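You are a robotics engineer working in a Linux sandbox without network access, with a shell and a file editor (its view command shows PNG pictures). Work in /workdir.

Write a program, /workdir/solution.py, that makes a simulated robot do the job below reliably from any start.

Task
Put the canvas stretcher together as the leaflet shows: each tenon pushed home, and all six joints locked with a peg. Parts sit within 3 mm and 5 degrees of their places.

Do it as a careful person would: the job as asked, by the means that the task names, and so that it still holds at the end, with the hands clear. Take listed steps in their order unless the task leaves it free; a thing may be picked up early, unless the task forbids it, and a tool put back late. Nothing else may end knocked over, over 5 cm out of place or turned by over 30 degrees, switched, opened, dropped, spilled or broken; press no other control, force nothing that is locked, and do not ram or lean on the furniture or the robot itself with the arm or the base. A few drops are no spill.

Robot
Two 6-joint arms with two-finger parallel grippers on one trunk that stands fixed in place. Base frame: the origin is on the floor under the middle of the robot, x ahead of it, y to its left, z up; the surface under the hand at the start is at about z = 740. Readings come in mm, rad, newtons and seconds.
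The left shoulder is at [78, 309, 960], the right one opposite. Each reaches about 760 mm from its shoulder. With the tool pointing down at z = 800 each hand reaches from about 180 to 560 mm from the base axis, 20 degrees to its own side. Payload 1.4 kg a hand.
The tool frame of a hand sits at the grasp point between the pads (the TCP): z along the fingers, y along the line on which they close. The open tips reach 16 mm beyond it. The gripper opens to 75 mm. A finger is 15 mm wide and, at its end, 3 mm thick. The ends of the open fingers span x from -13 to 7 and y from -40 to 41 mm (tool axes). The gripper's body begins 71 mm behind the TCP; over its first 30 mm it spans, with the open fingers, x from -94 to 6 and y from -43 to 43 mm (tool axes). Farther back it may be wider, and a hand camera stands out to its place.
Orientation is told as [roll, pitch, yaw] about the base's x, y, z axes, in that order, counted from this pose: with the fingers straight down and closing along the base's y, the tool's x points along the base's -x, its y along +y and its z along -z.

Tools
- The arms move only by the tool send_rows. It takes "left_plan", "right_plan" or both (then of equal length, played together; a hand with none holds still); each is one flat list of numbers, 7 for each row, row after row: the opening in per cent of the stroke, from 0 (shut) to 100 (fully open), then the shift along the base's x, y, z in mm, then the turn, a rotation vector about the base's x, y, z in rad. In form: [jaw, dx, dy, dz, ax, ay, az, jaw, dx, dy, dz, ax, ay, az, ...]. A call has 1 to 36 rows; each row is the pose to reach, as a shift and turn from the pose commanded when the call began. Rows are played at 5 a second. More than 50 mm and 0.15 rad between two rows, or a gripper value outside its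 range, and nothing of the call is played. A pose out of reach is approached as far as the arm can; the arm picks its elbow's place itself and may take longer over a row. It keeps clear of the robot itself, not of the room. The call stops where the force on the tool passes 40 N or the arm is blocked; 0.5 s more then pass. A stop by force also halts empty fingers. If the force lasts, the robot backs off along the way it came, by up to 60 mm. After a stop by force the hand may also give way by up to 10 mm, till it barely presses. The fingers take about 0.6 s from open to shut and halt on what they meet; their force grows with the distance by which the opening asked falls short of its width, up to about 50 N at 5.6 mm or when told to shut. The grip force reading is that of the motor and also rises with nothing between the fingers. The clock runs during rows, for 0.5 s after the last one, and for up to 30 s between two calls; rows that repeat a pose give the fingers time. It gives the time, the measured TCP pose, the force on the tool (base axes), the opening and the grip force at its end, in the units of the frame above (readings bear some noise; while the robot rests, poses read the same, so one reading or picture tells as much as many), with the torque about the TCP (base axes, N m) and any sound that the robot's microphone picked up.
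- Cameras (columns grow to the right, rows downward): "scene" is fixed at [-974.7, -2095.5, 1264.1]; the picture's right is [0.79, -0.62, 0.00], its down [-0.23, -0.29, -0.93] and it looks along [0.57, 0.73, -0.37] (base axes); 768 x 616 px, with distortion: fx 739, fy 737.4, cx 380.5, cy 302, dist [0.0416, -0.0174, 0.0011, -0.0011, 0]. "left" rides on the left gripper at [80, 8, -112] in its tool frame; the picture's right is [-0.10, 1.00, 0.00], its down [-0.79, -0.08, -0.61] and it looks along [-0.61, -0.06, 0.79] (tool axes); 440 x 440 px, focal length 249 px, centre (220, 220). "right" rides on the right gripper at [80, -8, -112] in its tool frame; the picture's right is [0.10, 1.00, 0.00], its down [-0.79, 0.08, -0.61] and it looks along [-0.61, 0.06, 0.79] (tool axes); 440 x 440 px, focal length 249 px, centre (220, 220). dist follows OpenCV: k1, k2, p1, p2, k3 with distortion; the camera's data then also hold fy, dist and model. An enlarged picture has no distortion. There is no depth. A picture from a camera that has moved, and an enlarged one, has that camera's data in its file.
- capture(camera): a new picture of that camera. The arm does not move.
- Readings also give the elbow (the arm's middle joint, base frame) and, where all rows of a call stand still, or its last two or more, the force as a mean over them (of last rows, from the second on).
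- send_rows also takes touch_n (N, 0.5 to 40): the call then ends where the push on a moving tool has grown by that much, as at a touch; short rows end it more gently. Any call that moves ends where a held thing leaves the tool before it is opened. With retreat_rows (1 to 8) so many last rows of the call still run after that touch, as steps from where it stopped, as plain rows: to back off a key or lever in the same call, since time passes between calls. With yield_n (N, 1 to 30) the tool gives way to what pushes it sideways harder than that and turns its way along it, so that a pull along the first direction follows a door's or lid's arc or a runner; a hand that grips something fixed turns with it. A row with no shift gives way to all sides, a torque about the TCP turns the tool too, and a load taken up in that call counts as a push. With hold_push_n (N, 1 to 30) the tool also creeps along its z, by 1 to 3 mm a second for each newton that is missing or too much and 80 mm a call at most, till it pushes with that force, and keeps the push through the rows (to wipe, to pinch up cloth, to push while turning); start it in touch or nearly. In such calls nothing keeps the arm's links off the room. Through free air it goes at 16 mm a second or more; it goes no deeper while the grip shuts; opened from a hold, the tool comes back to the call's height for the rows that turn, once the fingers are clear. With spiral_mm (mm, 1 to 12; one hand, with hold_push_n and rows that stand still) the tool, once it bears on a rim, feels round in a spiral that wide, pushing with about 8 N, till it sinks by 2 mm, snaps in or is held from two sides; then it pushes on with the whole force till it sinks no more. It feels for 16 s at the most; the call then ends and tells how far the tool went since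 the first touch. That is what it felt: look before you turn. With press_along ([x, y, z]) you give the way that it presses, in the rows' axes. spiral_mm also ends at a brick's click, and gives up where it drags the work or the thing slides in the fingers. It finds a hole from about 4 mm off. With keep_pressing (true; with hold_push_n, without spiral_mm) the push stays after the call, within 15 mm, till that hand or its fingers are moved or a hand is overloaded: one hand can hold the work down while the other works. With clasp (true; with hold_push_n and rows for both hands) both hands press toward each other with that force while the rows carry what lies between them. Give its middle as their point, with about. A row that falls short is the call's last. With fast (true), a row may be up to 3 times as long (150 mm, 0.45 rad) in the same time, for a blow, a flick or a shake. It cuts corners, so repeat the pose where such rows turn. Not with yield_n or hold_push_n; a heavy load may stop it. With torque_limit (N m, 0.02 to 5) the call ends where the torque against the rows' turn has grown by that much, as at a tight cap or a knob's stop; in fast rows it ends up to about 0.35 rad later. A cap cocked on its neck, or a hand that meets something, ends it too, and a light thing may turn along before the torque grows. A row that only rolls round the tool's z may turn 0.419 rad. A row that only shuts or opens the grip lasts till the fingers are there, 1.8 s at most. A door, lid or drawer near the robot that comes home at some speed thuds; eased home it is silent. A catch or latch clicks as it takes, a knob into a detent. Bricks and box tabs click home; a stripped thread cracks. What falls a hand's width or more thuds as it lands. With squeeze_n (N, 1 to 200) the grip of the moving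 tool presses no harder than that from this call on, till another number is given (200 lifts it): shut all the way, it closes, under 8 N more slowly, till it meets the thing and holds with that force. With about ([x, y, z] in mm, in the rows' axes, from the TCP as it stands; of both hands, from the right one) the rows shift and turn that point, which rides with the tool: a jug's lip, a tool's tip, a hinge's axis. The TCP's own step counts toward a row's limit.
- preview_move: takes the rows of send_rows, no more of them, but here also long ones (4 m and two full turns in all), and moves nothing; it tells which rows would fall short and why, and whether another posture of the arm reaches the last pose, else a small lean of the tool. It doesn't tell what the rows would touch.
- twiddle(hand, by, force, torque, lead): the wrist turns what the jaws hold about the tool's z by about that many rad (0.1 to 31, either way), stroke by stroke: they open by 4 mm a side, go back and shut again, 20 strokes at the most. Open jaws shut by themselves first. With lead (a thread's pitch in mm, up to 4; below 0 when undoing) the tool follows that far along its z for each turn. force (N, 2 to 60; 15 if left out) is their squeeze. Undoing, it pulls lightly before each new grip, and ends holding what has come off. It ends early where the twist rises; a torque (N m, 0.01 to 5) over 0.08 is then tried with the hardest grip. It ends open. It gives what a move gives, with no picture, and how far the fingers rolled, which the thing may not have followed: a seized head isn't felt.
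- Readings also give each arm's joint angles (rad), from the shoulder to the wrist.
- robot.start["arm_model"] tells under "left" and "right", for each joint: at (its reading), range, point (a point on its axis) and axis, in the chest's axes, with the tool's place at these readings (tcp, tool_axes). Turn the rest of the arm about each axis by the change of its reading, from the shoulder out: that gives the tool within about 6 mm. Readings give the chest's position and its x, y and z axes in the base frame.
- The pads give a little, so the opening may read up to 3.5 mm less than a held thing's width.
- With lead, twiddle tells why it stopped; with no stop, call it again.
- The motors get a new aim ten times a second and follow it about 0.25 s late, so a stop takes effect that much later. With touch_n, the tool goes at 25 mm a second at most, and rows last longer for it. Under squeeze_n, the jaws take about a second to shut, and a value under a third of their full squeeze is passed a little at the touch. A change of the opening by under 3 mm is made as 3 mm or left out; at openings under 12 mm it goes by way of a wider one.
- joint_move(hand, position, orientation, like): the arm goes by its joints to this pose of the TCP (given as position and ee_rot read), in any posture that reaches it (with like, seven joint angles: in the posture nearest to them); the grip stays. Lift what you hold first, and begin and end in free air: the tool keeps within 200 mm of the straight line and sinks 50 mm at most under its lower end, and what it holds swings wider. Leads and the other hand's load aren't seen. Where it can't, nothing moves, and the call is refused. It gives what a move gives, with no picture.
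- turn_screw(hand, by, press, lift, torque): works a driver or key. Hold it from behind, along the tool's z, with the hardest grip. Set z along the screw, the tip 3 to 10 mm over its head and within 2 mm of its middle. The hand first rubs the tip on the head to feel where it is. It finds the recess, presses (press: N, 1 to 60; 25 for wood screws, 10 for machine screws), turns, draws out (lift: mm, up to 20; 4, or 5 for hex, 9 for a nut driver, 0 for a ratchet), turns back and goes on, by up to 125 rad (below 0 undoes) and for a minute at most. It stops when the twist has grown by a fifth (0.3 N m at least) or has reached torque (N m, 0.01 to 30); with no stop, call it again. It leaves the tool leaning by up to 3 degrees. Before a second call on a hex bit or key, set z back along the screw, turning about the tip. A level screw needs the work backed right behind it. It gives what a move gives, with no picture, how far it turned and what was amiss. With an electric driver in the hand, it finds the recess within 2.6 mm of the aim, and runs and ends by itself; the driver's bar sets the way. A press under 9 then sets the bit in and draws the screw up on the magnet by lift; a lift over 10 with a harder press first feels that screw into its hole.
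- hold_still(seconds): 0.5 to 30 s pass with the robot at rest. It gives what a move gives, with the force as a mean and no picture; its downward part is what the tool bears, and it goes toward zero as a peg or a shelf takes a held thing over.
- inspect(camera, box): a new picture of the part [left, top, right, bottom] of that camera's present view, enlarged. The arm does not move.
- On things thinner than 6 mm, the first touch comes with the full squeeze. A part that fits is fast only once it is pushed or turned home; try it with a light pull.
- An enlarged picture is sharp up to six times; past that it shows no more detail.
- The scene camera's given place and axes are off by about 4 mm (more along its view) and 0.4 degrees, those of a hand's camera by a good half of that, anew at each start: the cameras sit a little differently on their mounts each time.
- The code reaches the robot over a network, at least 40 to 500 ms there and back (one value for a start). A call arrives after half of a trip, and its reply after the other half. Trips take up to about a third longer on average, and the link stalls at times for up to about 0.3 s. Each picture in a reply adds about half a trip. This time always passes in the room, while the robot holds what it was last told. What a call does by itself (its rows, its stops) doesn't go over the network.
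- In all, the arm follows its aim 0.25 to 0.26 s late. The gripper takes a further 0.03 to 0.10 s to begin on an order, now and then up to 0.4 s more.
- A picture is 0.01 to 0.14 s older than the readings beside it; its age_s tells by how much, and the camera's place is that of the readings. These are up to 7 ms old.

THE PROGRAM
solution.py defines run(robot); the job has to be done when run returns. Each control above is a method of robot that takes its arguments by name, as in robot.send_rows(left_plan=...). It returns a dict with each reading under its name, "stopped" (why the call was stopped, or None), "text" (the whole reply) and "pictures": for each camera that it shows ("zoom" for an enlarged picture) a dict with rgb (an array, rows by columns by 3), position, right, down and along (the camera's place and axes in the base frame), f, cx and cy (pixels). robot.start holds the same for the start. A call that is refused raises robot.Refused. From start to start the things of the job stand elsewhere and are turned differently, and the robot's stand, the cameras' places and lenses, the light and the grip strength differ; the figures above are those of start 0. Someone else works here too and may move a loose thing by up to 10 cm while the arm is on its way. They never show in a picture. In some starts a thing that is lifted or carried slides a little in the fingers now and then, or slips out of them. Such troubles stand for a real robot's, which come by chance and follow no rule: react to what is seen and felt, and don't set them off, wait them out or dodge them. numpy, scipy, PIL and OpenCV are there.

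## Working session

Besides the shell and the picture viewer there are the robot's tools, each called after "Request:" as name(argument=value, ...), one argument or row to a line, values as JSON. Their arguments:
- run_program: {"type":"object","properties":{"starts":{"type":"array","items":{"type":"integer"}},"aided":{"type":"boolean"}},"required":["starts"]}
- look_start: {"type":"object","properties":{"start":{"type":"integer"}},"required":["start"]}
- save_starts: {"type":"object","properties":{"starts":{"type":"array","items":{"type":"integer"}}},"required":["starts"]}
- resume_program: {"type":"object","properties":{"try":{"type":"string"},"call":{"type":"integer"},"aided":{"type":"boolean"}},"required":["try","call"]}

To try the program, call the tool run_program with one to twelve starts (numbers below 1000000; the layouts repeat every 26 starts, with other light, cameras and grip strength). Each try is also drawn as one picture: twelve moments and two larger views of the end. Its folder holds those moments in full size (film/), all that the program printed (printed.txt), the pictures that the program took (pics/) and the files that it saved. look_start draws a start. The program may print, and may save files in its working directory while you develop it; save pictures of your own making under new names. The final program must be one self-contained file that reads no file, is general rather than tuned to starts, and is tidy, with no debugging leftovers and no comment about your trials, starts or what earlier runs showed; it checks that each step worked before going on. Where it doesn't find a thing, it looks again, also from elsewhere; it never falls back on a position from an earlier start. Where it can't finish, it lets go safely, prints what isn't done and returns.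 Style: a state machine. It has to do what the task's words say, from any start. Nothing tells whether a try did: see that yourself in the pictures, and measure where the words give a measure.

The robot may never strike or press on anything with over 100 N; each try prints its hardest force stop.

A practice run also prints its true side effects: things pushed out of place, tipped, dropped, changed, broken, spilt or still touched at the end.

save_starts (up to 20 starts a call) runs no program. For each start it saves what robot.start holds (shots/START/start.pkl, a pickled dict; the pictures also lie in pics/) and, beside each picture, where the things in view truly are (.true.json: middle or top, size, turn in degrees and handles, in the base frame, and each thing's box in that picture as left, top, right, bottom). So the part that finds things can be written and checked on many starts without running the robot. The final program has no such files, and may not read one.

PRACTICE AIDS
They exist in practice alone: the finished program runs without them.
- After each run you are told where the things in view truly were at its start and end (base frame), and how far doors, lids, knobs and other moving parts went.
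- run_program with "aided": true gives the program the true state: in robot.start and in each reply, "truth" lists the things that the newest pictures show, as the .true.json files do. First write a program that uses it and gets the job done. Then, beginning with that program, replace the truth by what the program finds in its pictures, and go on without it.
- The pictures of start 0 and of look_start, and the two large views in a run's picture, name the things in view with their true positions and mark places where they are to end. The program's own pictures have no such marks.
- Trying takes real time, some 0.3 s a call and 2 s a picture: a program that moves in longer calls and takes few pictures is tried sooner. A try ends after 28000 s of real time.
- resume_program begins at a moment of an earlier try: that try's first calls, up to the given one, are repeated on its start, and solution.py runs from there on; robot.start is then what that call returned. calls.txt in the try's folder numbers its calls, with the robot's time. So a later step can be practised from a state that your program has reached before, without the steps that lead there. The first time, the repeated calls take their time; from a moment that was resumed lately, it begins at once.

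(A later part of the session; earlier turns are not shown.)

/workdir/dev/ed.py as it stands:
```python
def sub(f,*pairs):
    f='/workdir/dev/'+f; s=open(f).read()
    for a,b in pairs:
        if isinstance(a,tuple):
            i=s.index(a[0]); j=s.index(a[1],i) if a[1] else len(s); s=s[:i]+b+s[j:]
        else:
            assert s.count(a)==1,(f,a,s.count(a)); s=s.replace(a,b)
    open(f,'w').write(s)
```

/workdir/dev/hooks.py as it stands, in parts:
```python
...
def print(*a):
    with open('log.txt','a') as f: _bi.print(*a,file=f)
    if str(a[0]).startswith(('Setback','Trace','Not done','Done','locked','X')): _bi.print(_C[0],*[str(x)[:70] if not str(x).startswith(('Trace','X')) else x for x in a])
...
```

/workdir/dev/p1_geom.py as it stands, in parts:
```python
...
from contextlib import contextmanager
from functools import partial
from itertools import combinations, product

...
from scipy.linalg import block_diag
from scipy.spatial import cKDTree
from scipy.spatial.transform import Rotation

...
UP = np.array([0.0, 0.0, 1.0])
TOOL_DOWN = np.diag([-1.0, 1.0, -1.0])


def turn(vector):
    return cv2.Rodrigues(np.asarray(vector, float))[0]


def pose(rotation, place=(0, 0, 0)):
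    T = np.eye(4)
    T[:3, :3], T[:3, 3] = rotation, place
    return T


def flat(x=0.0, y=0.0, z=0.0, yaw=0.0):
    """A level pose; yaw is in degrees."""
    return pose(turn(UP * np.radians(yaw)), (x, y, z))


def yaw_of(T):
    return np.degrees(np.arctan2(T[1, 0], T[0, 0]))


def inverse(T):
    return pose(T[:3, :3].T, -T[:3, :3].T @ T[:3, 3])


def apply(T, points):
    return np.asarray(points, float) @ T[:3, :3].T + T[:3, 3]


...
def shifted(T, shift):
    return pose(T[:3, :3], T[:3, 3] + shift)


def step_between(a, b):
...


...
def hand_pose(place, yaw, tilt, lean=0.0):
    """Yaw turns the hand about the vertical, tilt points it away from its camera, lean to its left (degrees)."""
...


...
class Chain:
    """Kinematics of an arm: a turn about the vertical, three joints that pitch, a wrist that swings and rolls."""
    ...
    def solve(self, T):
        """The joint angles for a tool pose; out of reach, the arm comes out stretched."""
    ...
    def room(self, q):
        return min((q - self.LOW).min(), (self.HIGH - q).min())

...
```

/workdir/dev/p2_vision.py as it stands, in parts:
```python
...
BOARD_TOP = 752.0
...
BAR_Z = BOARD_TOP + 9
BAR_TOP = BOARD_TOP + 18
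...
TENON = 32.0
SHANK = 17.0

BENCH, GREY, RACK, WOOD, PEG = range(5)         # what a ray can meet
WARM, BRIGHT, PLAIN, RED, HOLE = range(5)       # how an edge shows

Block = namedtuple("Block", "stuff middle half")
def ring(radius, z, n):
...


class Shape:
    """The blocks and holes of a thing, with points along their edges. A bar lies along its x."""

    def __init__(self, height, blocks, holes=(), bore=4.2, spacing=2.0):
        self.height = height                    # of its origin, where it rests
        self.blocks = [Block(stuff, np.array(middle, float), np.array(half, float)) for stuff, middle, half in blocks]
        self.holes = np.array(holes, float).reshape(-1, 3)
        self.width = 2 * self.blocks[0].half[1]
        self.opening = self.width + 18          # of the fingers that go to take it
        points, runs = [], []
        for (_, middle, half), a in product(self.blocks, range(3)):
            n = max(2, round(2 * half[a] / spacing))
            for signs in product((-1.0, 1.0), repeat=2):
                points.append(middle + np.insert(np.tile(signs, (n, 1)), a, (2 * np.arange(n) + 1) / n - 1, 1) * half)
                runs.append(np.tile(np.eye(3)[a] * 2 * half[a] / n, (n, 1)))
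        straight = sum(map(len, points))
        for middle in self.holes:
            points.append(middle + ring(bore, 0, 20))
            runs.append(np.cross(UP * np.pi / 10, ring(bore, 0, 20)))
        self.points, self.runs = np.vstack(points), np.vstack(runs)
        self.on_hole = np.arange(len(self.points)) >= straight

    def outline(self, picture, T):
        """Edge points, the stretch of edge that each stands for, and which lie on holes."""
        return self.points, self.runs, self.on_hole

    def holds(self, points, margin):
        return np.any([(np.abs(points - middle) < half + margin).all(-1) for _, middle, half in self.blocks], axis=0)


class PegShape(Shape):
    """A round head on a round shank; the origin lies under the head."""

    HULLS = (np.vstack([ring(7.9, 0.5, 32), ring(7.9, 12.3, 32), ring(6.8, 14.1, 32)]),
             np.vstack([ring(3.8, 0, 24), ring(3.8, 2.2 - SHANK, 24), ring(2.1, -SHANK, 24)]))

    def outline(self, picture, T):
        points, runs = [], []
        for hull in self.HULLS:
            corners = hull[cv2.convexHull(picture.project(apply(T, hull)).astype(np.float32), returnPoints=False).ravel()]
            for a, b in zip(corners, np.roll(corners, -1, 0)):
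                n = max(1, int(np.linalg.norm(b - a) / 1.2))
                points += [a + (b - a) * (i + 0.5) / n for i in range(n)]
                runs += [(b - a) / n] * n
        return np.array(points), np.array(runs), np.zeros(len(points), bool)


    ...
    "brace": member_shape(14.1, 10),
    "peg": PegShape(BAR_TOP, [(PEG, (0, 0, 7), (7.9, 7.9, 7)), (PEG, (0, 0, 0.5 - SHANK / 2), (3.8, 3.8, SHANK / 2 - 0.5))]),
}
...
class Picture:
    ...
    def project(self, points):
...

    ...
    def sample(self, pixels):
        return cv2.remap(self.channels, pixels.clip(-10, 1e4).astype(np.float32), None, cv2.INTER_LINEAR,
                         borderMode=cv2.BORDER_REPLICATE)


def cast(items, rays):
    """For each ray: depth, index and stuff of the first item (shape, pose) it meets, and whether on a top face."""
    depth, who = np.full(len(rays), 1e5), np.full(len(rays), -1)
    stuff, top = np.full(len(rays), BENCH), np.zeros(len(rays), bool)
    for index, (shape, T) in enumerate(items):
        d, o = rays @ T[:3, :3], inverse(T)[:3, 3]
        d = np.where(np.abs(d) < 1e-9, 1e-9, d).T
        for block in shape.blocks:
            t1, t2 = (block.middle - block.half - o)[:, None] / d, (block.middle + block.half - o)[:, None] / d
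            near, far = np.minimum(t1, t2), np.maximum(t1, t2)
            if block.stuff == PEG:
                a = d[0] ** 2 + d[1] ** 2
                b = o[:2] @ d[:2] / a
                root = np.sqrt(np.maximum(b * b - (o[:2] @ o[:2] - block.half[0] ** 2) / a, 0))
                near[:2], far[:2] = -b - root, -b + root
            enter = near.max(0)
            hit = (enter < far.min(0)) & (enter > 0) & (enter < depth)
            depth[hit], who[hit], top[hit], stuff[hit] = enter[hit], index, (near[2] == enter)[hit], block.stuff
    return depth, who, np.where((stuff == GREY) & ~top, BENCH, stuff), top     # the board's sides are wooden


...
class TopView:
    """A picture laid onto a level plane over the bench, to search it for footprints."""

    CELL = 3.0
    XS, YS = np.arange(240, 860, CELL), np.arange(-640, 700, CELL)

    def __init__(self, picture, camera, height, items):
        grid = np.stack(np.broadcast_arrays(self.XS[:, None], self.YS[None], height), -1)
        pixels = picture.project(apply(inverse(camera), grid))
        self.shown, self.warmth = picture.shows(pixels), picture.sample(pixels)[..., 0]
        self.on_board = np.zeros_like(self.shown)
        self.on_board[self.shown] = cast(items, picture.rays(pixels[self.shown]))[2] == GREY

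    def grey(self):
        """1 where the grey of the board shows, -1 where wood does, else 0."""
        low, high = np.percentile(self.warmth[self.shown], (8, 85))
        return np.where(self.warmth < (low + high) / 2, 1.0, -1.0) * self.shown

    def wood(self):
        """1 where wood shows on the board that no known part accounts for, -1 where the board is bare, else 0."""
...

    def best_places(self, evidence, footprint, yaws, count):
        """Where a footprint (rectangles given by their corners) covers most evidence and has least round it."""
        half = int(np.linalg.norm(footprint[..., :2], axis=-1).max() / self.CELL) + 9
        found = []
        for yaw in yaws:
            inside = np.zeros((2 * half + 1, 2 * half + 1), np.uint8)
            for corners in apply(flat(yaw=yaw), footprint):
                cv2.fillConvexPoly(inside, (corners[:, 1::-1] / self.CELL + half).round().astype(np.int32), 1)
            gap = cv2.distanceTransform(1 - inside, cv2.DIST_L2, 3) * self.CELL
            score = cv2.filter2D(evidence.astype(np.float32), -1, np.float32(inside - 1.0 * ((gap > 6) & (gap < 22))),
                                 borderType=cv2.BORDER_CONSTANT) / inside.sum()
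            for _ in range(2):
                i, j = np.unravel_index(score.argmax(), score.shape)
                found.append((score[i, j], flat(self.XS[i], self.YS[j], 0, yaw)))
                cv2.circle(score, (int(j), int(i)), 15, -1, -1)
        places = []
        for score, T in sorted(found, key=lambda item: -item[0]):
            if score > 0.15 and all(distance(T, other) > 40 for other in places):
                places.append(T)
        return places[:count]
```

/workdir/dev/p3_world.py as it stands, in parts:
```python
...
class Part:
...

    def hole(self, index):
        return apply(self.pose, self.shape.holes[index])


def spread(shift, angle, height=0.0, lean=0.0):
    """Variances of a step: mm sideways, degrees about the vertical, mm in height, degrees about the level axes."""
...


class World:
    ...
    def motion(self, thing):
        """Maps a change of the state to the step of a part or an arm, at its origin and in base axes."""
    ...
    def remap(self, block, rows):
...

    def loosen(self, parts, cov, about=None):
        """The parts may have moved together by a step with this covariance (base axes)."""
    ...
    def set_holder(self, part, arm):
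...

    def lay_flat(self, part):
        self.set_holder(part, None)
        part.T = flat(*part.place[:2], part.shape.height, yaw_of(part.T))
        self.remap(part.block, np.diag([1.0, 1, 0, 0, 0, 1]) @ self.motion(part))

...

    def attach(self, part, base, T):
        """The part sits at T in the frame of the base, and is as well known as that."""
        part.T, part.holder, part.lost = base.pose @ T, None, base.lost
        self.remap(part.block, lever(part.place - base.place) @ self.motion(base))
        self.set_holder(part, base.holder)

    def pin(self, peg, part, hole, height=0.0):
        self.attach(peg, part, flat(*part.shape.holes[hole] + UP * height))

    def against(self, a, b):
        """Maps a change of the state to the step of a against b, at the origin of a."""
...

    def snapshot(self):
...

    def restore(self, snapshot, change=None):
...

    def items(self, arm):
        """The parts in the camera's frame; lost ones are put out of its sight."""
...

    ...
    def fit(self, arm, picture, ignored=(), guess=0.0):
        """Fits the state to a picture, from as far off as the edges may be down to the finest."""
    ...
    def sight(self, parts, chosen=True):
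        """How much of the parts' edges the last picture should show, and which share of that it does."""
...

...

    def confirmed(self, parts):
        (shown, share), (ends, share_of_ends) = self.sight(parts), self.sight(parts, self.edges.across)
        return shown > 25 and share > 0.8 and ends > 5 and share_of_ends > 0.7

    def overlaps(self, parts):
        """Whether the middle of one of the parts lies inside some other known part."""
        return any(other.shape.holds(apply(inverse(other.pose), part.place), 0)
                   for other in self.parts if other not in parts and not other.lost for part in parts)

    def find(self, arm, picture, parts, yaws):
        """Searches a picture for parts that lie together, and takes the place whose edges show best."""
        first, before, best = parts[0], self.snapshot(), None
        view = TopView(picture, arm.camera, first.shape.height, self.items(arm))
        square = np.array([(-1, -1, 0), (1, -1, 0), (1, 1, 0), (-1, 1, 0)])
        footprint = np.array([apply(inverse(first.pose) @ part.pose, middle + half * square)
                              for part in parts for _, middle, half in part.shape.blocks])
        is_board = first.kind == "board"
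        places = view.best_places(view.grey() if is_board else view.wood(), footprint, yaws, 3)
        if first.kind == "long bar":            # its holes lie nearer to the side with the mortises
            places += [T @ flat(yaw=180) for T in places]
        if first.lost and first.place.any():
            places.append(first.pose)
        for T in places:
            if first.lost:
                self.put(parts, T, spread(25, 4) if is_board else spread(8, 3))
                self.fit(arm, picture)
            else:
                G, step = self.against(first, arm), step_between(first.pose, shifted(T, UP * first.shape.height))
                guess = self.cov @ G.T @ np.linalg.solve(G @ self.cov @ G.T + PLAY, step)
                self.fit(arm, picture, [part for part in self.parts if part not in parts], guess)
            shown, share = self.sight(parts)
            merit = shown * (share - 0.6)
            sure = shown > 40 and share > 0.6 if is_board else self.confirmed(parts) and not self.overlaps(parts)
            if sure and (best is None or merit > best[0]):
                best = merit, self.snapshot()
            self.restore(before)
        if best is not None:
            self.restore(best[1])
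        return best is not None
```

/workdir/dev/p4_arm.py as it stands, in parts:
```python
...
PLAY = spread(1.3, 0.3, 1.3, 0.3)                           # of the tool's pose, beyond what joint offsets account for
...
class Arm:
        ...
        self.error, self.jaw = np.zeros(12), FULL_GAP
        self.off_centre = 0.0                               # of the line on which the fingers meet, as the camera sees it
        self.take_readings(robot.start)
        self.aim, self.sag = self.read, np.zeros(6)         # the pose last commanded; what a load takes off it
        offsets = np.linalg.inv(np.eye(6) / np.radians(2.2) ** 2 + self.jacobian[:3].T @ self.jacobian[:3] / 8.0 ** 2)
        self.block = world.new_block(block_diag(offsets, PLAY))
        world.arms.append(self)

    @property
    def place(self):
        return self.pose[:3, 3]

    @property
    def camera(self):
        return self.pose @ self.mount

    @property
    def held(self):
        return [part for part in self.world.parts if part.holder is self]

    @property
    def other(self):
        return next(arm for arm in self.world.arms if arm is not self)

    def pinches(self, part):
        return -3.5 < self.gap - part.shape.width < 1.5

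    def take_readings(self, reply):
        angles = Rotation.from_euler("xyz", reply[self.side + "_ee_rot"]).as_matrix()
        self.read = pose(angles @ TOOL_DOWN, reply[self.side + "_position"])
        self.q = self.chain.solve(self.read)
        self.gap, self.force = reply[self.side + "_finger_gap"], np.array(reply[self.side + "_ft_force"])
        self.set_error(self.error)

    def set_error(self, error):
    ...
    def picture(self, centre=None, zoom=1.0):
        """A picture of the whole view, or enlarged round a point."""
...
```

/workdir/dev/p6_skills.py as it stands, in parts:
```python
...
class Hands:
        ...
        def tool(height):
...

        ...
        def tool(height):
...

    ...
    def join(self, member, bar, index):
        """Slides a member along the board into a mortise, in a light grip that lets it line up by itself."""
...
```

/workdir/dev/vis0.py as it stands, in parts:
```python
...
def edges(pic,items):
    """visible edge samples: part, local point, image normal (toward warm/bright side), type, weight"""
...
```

View /tmp/m.png

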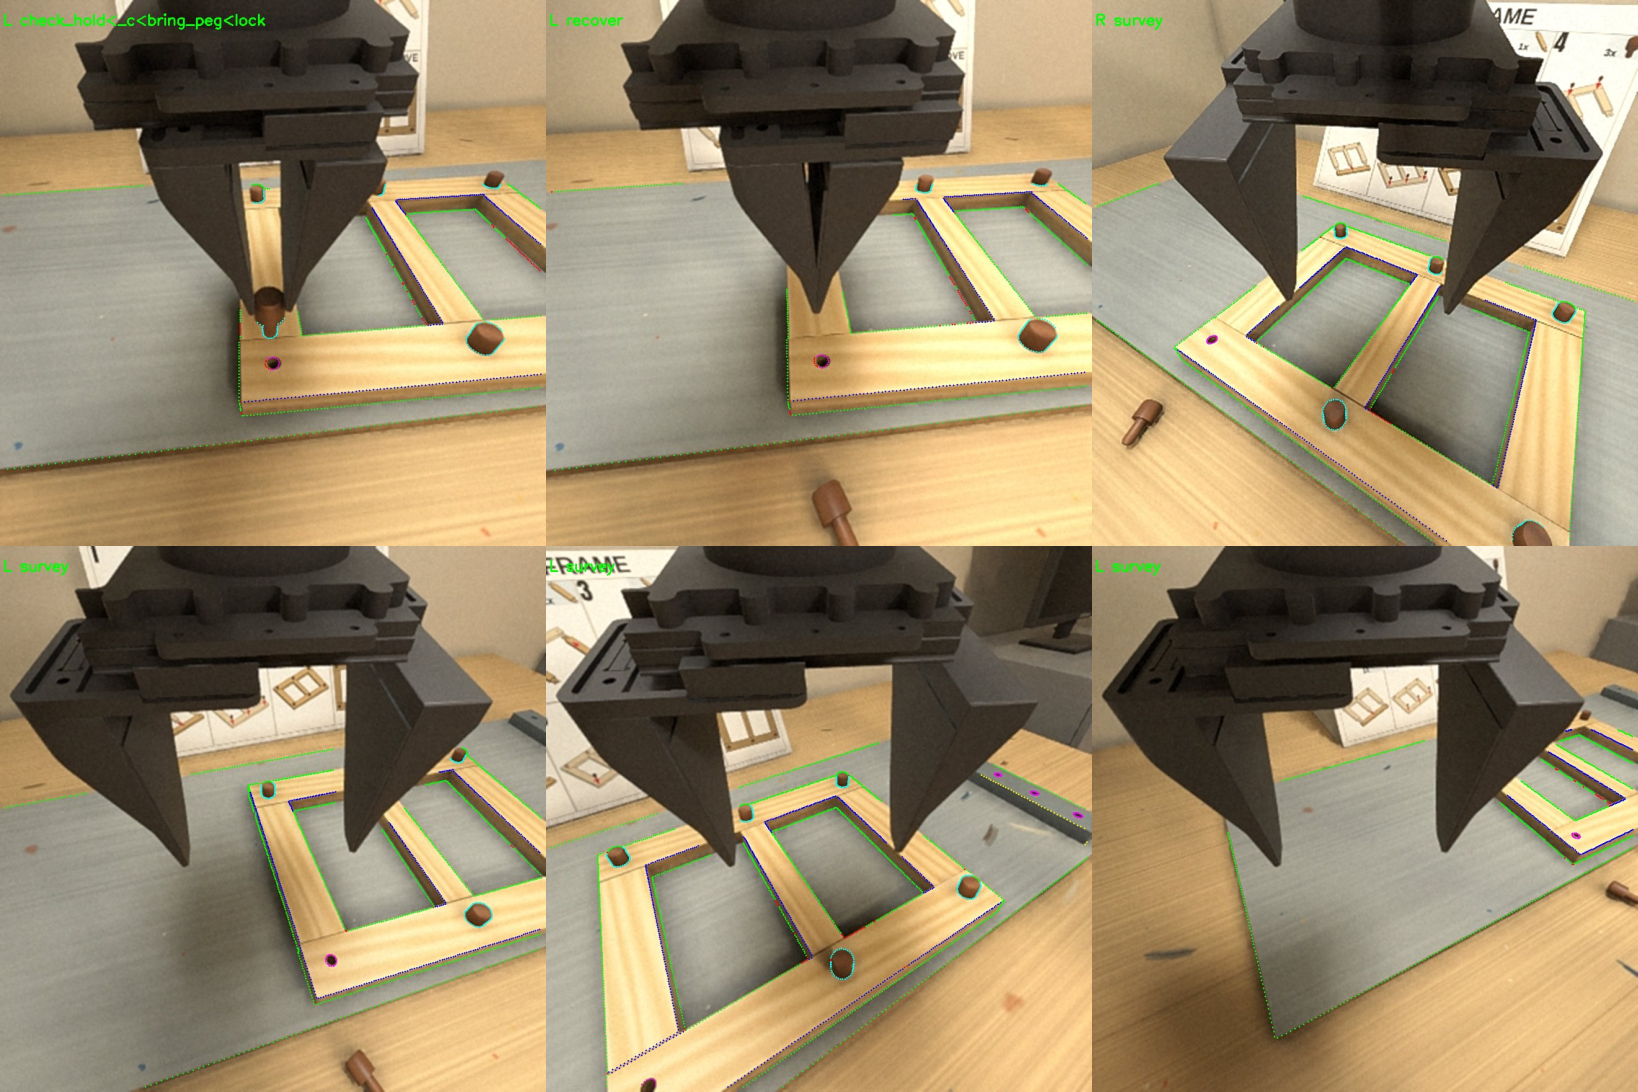

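```bash
cd /workdir && cp -r dev dev_bak2 && ls shots | tr '\n' ' ' && cat > /tmp/k.py <<'E'
import pickle,numpy as np
exec(''.join(open(f'/workdir/dev/{p}.py').read() for p in ('p1_geom','p2_vision')))
st=pickle.load(open('/workdir/shots/0/start.pkl','rb'))
ch={s:Chain(st,s) for s in ('left','right')}
def ok(T,s): return ch[s].room(ch[s].solve(T))
for tilt in (-38,):
  for x in (300,360,420,500,580,660):
    for y in (0,-200,-400):
        print(tilt,x,y,''.join('B' if ok(T,'left')>.12 and ok(T,'right')>.12 else 'L' if ok(T,'left')>.12 else 'R' if ok(T,'right')>.12 else '.' for T in [hand_pose((x,y,761),yaw,tilt) for yaw in range(-180,180,10)]))
for tilt in (52,):
  for x in (400,440,630):
    for y in (130,0,-130):
        print(tilt,x,y,''.join('B' if ok(T,'left')>.12 and ok(T,'right')>.12 else 'L' if ok(T,'left')>.12 else 'R' if ok(T,'right')>.12 else '.' for T in [hand_pose((x,y,787),yaw,tilt) for yaw in range(-180,180,10)]))
E
python3 /tmp/k.py
```

```text
0 1 10 11 12 13 14 15 16 17 18 19 2 20 21 22 23 24 25 3 4 5 6 7 8 9 -38 300 0 .LLLLLL....RRRRRRR.LLLLLLL....RRRRRR
-38 300 -200 L......RRRRRRRRRRRRRRRRBRRRRRRRRRR..
-38 300 -400 ...RRRRRRRRRRRRRRRRRRRRRRRRRRR......
-38 360 0 ..LLLLL....RRRRR.....LLLLL....RRRRR.
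-38 360 -200 .......RRRRRRRRRR.......BRRRRRRRR...
-38 360 -400 ....RRRRRRRRR.......RRRRRRRRRR......
-38 420 0 ..LLLL....RRRR.........LLLL....RRRR.
-38 420 -200 .......RRRRRRR............RRRRRRR...
-38 420 -400 ....RRRRRRR............RRRRRRR......
-38 500 0 ...LL.....RR.............LL.....RR..
-38 500 -200 .......RRRRR................RRRR....
-38 500 -400 .....RRRR................RRRRR......
-38 580 0 ....................................
-38 580 -200 ........R.....................RR....
-38 580 -400 .....RR.....................R.......
-38 660 0 ....................................
-38 660 -200 ....................................
-38 660 -400 ....................................
52 400 130 .......LLLLLLLLLBBBBBBBBBRRRRRR.....
52 400 0 .....LLLLLLLLLBBBBBBBBBRRRRRRRRR....
52 400 -130 ......LLLLLLBBBBBBBBBRRRRRRRRR......
52 440 130 .......LLLLLLLLLLBBBBBBBBRRRRR......
52 440 0 ......LLLLLLLBBBBBBBBBBBRRRRRRR.....
52 440 -130 .......LLLLLBBBBBBBBRRRRRRRRRR......
52 630 130 ...........LLLLLLLLLLLL.............
52 630 0 ............LLLLLBBBRRRRR...........
52 630 -130 ..............RRRRRRRRRRRR..........
```

```bash
cd /workdir && ls runs/026_start3/pics | awk -F_ '$1>640 && $1<680' | grep png | tr '\n' ' '; python3 - <<'E'
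import cv2,numpy as np,glob
fs=['runs/026_start3/pics/'+f for f in ()]
fs=[f for f in sorted(glob.glob('runs/026_start3/pics/*.png'))]
print(len(fs),fs[-80:-70])
E
```

```text
641_right.png 642_zoom.png 644_right.png 646_right.png 648_right.png 650_right.png 653_right.png 655_right.png 657_right.png 659_zoom.png 661_zoom.png 663_zoom.png 665_zoom.png 667_zoom.png 670_zoom.png 672_zoom.png 674_zoom.png 676_zoom.png 678_zoom.png 356 ['runs/026_start3/pics/676_zoom.png', 'runs/026_start3/pics/678_zoom.png', 'runs/026_start3/pics/683_right.png', 'runs/026_start3/pics/684_zoom.png', 'runs/026_start3/pics/687_left.png', 'runs/026_start3/pics/689_left.png', 'runs/026_start3/pics/691_left.png', 'runs/026_start3/pics/693_left.png', 'runs/026_start3/pics/696_left.png', 'runs/026_start3/pics/698_left.png']
```

```bash
cd /workdir && python3 - <<'E'
import cv2,numpy as np,glob
fs=[f for f in sorted(glob.glob('runs/026_start3/pics/*.png')) if 'zoom' not in f]
sel=fs[-12:-6]+[f'shots/{i}/pics/000_right.png' for i in (1,5,8,12,16,22)]
out=[]
for f in sel:
    im=cv2.imread(f)
    if im is None: print(f, glob.glob('shots/1/*'), glob.glob('shots/1/pics/*')); continue
    rgb=im[...,::-1].astype(np.float32); L=np.log(cv2.GaussianBlur(rgb,(0,0),.7)+14)
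    w=L[...,0]-L[...,2]; r=L[...,0]-L[...,1]
    e=cv2.GaussianBlur(r-0.4*w,(0,0),2.5); e-=np.median(e)
    out.append(np.vstack([im[:300],cv2.applyColorMap(np.clip(e/0.2*255,0,255).astype(np.uint8),cv2.COLORMAP_JET)[:300]]))
cv2.imwrite('/tmp/m.png',cv2.resize(np.vstack([np.hstack(out[:6]),np.hstack(out[6:])]),None,fx=.7,fy=.7,interpolation=cv2.INTER_AREA))
E
```

```text
(no output)
```

View /tmp/m.png

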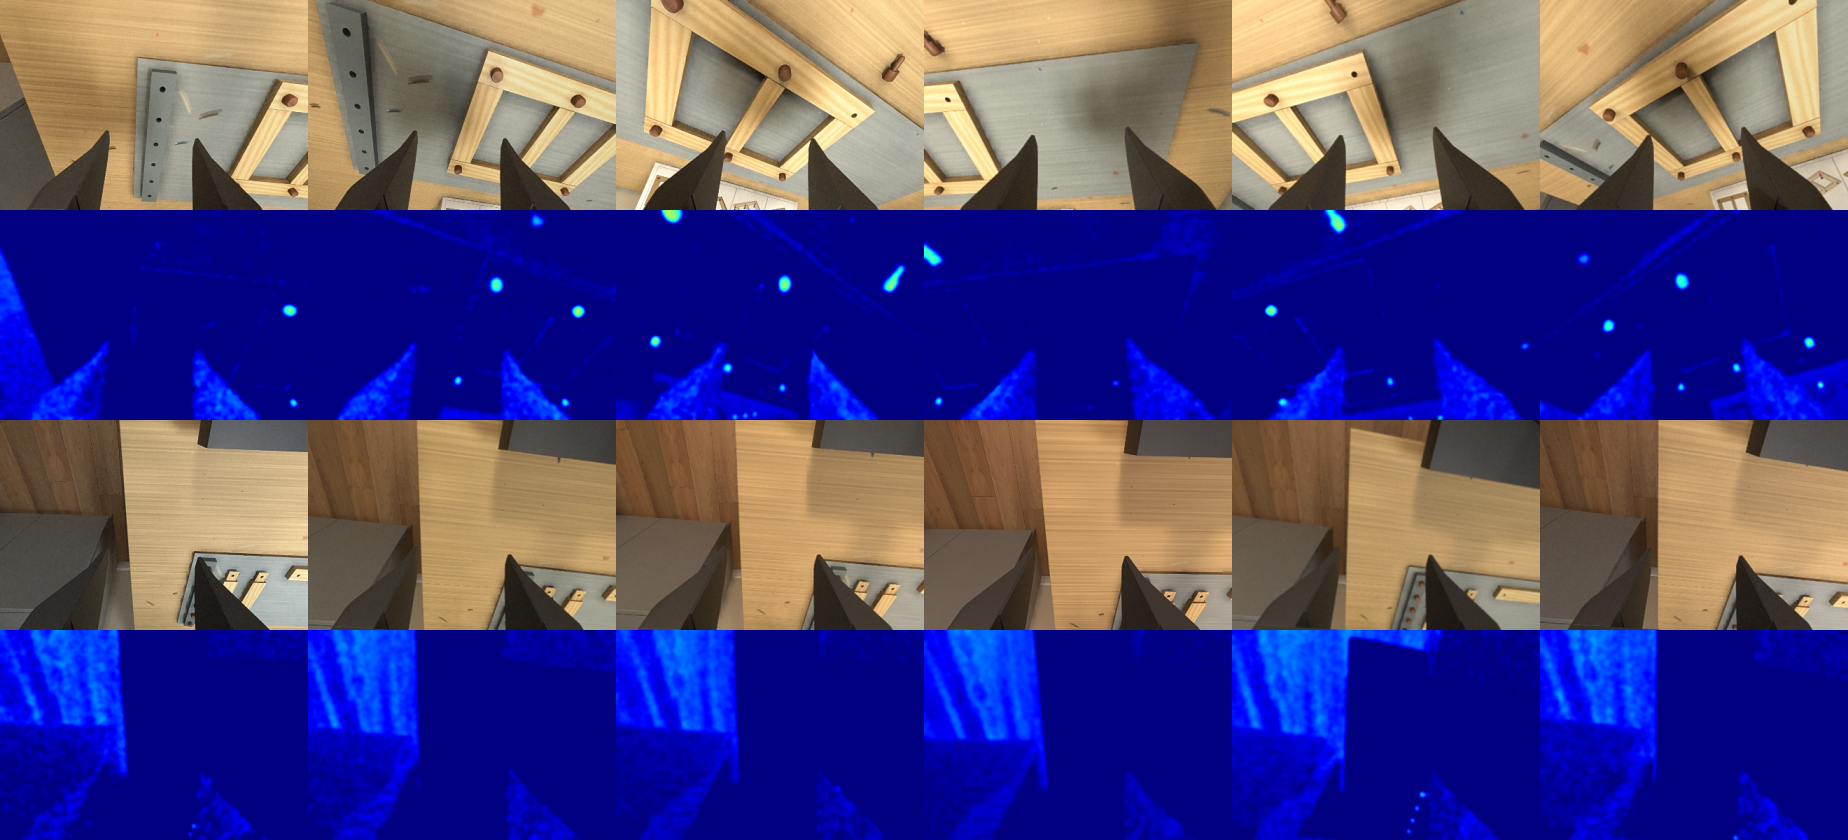

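```bash
cd /workdir && cat > /tmp/e1.py <<'E'
import sys; sys.path.insert(0,'/workdir/dev')
from ed import sub
sub('p1_geom.py',
("TOOL_DOWN = np.diag([-1.0, 1.0, -1.0])\n","TOOL_DOWN = np.diag([-1.0, 1.0, -1.0])\n"),
)
s=open('/workdir/dev/p1_geom.py').read(); print(s[-200:])
s=open('/workdir/dev/p2_vision.py').read(); print(s[:300])
E
python3 /tmp/e1.py
```

```text
bent(self, T, change):
        """What becomes of a tool pose when the joint angles change."""
        q = self.solve(T)
        return self.forward(q + change)[0] @ inverse(self.forward(q)[0]) @ T



# ---------------------------------------------------------------- the kit

BOARD_TOP = 752.0
BOARD_HALF = np.array([160.0, 430.0])
BAR_Z = BOARD_TOP + 9
BAR_TOP = BOARD_TOP + 18
MORTISES = (-130.0, 0.0, 130.0)     # along a long bar's x; they open toward its y
HOME = 100.0                        # 
```

```bash
cd /workdir && cat > /tmp/e1.py <<'E'
import sys; sys.path.insert(0,'/workdir/dev')
from ed import sub
sub('p1_geom.py',
("from functools import partial\n","from functools import lru_cache, partial\n"),
)
sub('p2_vision.py',
("BOARD_TOP = 752.0\n","BENCH_TOP = 740.0\nBOARD_TOP = BENCH_TOP + 12\n"),
("SHANK = 17.0\n","SHANK = 17.0\nHEAD = 7.9                          # radius\nUPRIGHT = pose(turn((0, -np.pi / 2, 0)))        # a peg in a hole\n"),
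(('class Shape:','    def outline'),'''class Shape:
    """The blocks and holes of a thing, with points along their edges. A bar or a peg lies along its x."""

    slack = 18.0                                # the fingers that go to take it are that much wider open

    def __init__(self, height, blocks, holes=(), bore=4.2, spacing=2.0):
        self.height = height                    # of its origin, where it lies on the board
        self.blocks = [Block(stuff, np.array(middle, float), np.array(half, float)) for stuff, middle, half in blocks]
        self.holes = np.array(holes, float).reshape(-1, 3)
        points, runs, faces = [], [], []        # faces: the outward signs of the faces that meet at a point
        for (_, middle, half), a in product(self.blocks, range(3)):
            n = max(2, round(2 * half[a] / spacing))
            for signs in product((-1.0, 1.0), repeat=2):
                faces.append(np.tile(np.insert(signs, a, 0), (n, 1)))
                points.append(middle + (faces[-1] + np.outer((2 * np.arange(n) + 1) / n - 1, np.eye(3)[a])) * half)
                runs.append(np.tile(np.eye(3)[a] * 2 * half[a] / n, (n, 1)))
        straight = sum(map(len, points))
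        for middle in self.holes:
            faces.append(np.tile(UP, (20, 1)))
            points.append(middle + ring(bore, 0, 20))
            runs.append(np.cross(UP * np.pi / 10, ring(bore, 0, 20)))
        self.points, self.runs, self.faces = np.vstack(points), np.vstack(runs), np.vstack(faces)
        self.on_hole = np.arange(len(self.points)) >= straight
        self.size = np.ptp(self.points, axis=0)

'''),
(('    HULLS = (','    def outline(self, picture, T):\n        points, runs = [], []'),'''    slack = 12.0
    HULLS = [apply(inverse(UPRIGHT), np.vstack(rings)) for rings in (
        (ring(HEAD, 0.5, 32), ring(HEAD, 12.3, 32), ring(6.8, 14.1, 32)),
        (ring(3.8, 0, 24), ring(3.8, 2.2 - SHANK, 24), ring(2.1, -SHANK, 24)))]

'''),
(('    "peg": PegShape(','}\n'),'''    "peg": PegShape(BOARD_TOP + HEAD, [(PEG, (7, 0, 0), (7, HEAD, HEAD)), (PEG, (-8, 0, 0), (8, 3.8, 3.8))]),
'''),
(('                a = d[0] ** 2 + d[1] ** 2','            enter = near'),'''                a = d[1] ** 2 + d[2] ** 2
                b = o[1:] @ d[1:] / a
                root = np.sqrt(np.maximum(b * b - (o[1:] @ o[1:] - block.half[1] ** 2) / a, 0))
                near[1:], far[1:] = -b - root, -b + root
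'''),
('''                         borderMode=cv2.BORDER_REPLICATE)
''','''                         borderMode=cv2.BORDER_REPLICATE)

    def red_spots(self):
        """The pixels at which something has the colour of a peg, the clearest first."""
        red = self.channels[..., 1] - 0.4 * self.channels[..., 0]
        red = (cv2.GaussianBlur(red, (0, 0), 2.5) - cv2.GaussianBlur(red, (0, 0), 20)) * self.free
        rows, columns = np.nonzero((red > 0.035) & (red == cv2.dilate(red, np.ones((15, 15)))))
        return np.c_[columns, rows][np.argsort(-red[rows, columns])]
'''),
("    XS, YS = np.arange(240, 860, CELL), np.arange(-640, 700, CELL)\n","    XS, YS = np.arange(180, 860, CELL), np.arange(-640, 700, CELL)\n"),
('''        grid = np.stack(np.broadcast_arrays(self.XS[:, None], self.YS[None], height), -1)
        pixels = picture.project(apply(inverse(camera), grid))
''','''        pixels = picture.project(apply(inverse(camera), self.grid(height)))
'''),
('''    def grey(self):''','''    @classmethod
    def grid(cls, height):
        return np.stack(np.broadcast_arrays(cls.XS[:, None], cls.YS[None], height), -1)

    def grey(self):'''),
)
s=open('/workdir/dev/p2_vision.py').read().rstrip('\n')+'''


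class Relief:
    """How high the bench and the parts on it are, place by place."""

    def __init__(self, parts):
        into_eye = inverse(pose(TOOL_DOWN, (550, 0, 2e4)))
        grid = apply(into_eye, TopView.grid(BAR_Z))
        depth = cast([(part.shape, into_eye @ part.pose) for part in parts], (grid / grid[..., 2:]).reshape(-1, 3))[0]
        self.heights = cv2.erode(np.maximum(2e4 - depth, BENCH_TOP).reshape(grid.shape[:2]), np.ones((3, 3)))

    def under(self, points):
        cells = ((points[..., :2] - (TopView.XS[0], TopView.YS[0])) / TopView.CELL).round().astype(int)
        return self.heights[cells[..., 0].clip(0, len(TopView.XS) - 1), cells[..., 1].clip(0, len(TopView.YS) - 1)]


class StrayEdges:
    """The edges in a picture that no known part accounts for, each as a complex number of twice its direction."""

    def __init__(self, picture, camera, explained):
        self.picture, self.camera = picture, camera
        down, right = np.gradient(picture.channels[..., [0, 2]], axis=(0, 1))
        square, free = ((down - 1j * right) ** 2).sum(-1), picture.free.astype(np.uint8)
        for pixel in explained.round().astype(int):
            cv2.circle(free, tuple(pixel), 2, 0, -1)
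        self.field = square / (np.abs(square) + 0.04 ** 2) * free

    def support(self, points, runs, blur):
        """How well the picture shows edges that run so at these points, from -1 to 1."""
        start, end = (self.picture.project(apply(inverse(self.camera), p)) for p in (points, points + runs))
        field = np.pad(gaussian_filter(self.field, blur), 1)
        u, v = np.moveaxis((start + 1).round().clip(0, len(field) - 1).astype(int), -1, 0)
        square = ((end - start) @ (1, 1j)) ** 2
        return (field[v, u] * square.conj()).real / (np.abs(square) + 1e-9)


'''
open('/workdir/dev/p2_vision.py','w').write(s)
sub('p1_geom.py',("from scipy.spatial import cKDTree\n","from scipy.ndimage import gaussian_filter\nfrom scipy.spatial import cKDTree\n"))

sub('p3_world.py',
('''    def hole(self, index):
        return apply(self.pose, self.shape.holes[index])
''','''    @property
    def level(self):
        """Its pose if it lay flat on the board."""
        return flat(*self.place[:2], self.shape.height, yaw_of(self.pose))

    @property
    def standing(self):
        return self.pose[2, 0] > 0.9

    def hole(self, index):
        return apply(self.pose, self.shape.holes[index])

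    def span(self, tool):
        """How wide it is between the fingers of a tool at that pose."""
        return self.shape.size[0 if abs(tool[:3, 1] @ self.pose[:3, 0]) > 0.7 else 1]

    def opening(self, tool):
        return self.span(tool) + self.shape.slack
'''),
(('    def lay_flat(','    def attach('),'''    def lay_flat(self, parts):
        change = parts[0].level @ inverse(parts[0].pose)
        for part in parts:
            self.set_holder(part, None)
            part.T = change @ part.T
            self.remap(part.block, np.diag([1.0, 1, 0, 0, 0, 1]) @ self.motion(part))

    def put(self, parts, T, cov):
        """Starts afresh with parts that lie together, the first of them at T."""
        change = T @ inverse(parts[0].pose)
        for part in parts:
            part.T, part.holder, part.lost = change @ part.pose, None, False
            self.remap(part.block, 0)
        self.loosen(parts, cov)

'''),
("flat(*part.shape.holes[hole] + UP * height))","flat(*part.shape.holes[hole] + UP * height) @ UPRIGHT)"),
(('    def confirmed(','\n\n# ---') if False else ('    def confirmed(',None),'''    def confirmed(self, parts):
        (shown, share), (ends, share_of_ends) = self.sight(parts), self.sight(parts, self.edges.across)
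        if parts[0].kind == "board":
            return shown > 40 and share > 0.6
        if parts[0].kind == "peg":
            return shown > 12 and share > 0.75
        return shown > 25 and share > 0.8 and ends > 5 and share_of_ends > 0.7 and not self.overlaps(parts)

    def overlaps(self, parts):
        """Whether one of the parts, but for its tenons, would lie inside some other known part."""
        points = np.vstack([apply(part.pose, np.linspace(-1, 1, 20)[:, None] * part.shape.blocks[0].half * (1, side, 0))
                            for part in parts for side in (-1, 1)])
        return any(other.shape.blocks and other.shape.holds(apply(inverse(other.pose), points), -3).any()
                   for other in self.parts if other not in parts and not other.lost)

    def find(self, arm, picture, parts, places, cov):
        """Tries parts that lie together at several places, and takes the one at which their edges show best."""
        first, before, best = parts[0], self.snapshot(), None
        for T in places:
            if first.lost:
                self.put(parts, T, cov)
                self.fit(arm, picture)
            else:
                G = self.against(first, arm)
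                guess = self.cov @ G.T @ np.linalg.solve(G @ self.cov @ G.T + PLAY, step_between(first.pose, T))
                self.fit(arm, picture, [part for part in self.parts if part not in parts], guess)
            shown, share = self.sight(parts)
            if self.confirmed(parts) and (best is None or shown * (share - 0.6) > best[0]):
                best = shown * (share - 0.6), self.snapshot()
            self.restore(before)
        if best is not None:
            self.restore(best[1])
        return best is not None

    def find_flat(self, arm, picture, parts):
        """Searches a picture for the board, or for parts that lie flat on it."""
        first, view = parts[0], TopView(picture, arm.camera, parts[0].shape.height, self.items(arm))
        square = np.array([(-1, -1, 0), (1, -1, 0), (1, 1, 0), (-1, 1, 0)])
        footprint = np.array([apply(inverse(first.pose) @ part.pose, middle + half * square)
                              for part in parts if part.kind != "peg" for _, middle, half in part.shape.blocks])
        if first.kind == "board":
            places, cov = view.best_places(view.grey(), footprint, range(-15, 16, 3)), spread(25, 4)
        else:
            places, cov = view.best_places(view.wood(), footprint, range(0, 180 if len(parts) == 1 else 360, 6)), spread(8, 3)
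        if first.kind == "long bar":            # its holes lie nearer to the side with the mortises
            places += [T @ flat(yaw=180) for T in places]
        places = [shifted(T, UP * first.shape.height) for T in places] + [first.level] * (first.lost and first.place.any())
        return self.find(arm, picture, parts, places, cov)

    def peg_spots(self, arm, picture):
        """Places on the bench at which a picture shows what may be the head of a peg that is not known."""
        camera, rays = arm.camera, picture.rays(picture.red_spots())
        depth, _, stuff, _ = cast(self.items(arm), rays)
        rays, floors, spots = rays @ camera[:3, :3].T, np.array([BENCH_TOP, BOARD_TOP, BAR_TOP]), []
        for ray, hit, met in zip(rays, camera[2, 3] + rays[:, 2] * depth, stuff):
            floor = floors[floors < max(hit, BENCH_TOP) + 2].max()
            spot = camera[:3, 3] + ray * (floor + HEAD - camera[2, 3]) / min(ray[2], -1e-3)
            if met != PEG and 150 < spot[0] < 820 and abs(spot[1]) < 750:
                spots.append(spot)
        return spots[:3]

    def find_peg(self, arm, picture, peg, spot):
        """Tries a peg with its head at a spot: lying, upside down, or in a hole close by."""
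        turns = [flat(yaw=yaw) for yaw in range(0, 360, 45)] + [inverse(UPRIGHT)]
        places = [flat(*spot) @ T @ flat(-7) for T in turns]
        places += [flat(*hole + UP * height) @ UPRIGHT for part in self.parts if not part.lost
                   for hole in apply(part.pose, part.shape.holes) if np.linalg.norm(hole - spot) < 35 for height in (0, 6, 12)]
        return self.find(arm, picture, [peg], places, spread(4, 20, 1.5, 5))

    def find_fallen(self, parts, views, doubt):
        """Searches several views for parts that lie on or against something, within some doubt of their last place.

        A swarm of poses, each resting on what is known, is drawn toward the edges that nothing else accounts for."""
        random, first = np.random.default_rng(doubt), parts[0]
        relief = Relief([part for part in self.parts if part not in parts and part.place.any()])
        pieces = [(part.shape, inverse(first.pose) @ part.pose) for part in parts if part.kind != "peg"]
        points, runs, faces = (np.vstack(column) for column in zip(*(
            (apply(T, shape.points), shape.runs @ T[:3, :3].T, (shape.faces @ T[:3, :3].T).round()) for shape, T in pieces)))
        inner = np.vstack([apply(T, shape.points * (1, share, 1)) for shape, T in pieces for share in (0, 0.5, 1)])
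        n = 40000
        swarm = np.c_[random.normal(first.place[:2], doubt, (n, 2)), np.zeros(n),
                      random.choice((0, 0, 0, 0, 30, -30, 45, -45, 90) if len(parts) == 1 else (0, 0, 5, -5), n),
                      random.choice((0, 0, 0, 4, -4, 8, -8, 12, -12), n), random.normal(yaw_of(first.pose), doubt / 3, n)]
        for blur in np.geomspace(3, 0.7, 9):
            chosen, feet = random.choice(len(points), 120), random.choice(inner, 200)
            turned = Rotation.from_euler("xyz", swarm[:, 3:], degrees=True).as_matrix().transpose(0, 2, 1)
            feet = feet @ turned + swarm[:, None, :3]
            swarm[:, 2] += (relief.under(feet) - feet[..., 2]).max(1).clip(0)
            score, edge, run = 0.0, points[chosen] @ turned + swarm[:, None, :3], runs[chosen] @ turned
            for view in views:
                eye = (view.camera[:3, 3] - swarm[:, None, :3]) @ turned.transpose(0, 2, 1)
                in_sight = ((eye - points[chosen]) * faces[chosen] > 0).any(-1)
                score = score + (view.support(edge, run, blur) * in_sight).mean(1) / len(views)
            best = swarm[np.argsort(-score)[:200]]
            swarm = random.normal(np.repeat(best, 30, 0), blur * np.array([1, 1, 1, 2.5, 0.7, 0.5]))
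        place, angles = np.split(np.median(best[:10], 0), 2)
        return pose(Rotation.from_euler("xyz", angles, degrees=True).as_matrix(), place), score.max()


'''),
)
sub('p2_vision.py',("def best_places(self, evidence, footprint, yaws, count):","def best_places(self, evidence, footprint, yaws):"),("places[:count]","places[:3]"))
sub('p4_arm.py',("-3.5 < self.gap - part.shape.width < 1.5","-3.5 < self.gap - part.span(self.pose) < 1.5"))
sub('p3_world.py',("other.shape.blocks and other.shape.holds","other.shape.holds"))
E
python3 /tmp/e1.py && tail -5 dev/p3_world.py
```

```text
            swarm = random.normal(np.repeat(best, 30, 0), blur * np.array([1, 1, 1, 2.5, 0.7, 0.5]))
        place, angles = np.split(np.median(best[:10], 0), 2)
        return pose(Rotation.from_euler("xyz", angles, degrees=True).as_matrix(), place), score.max()
```

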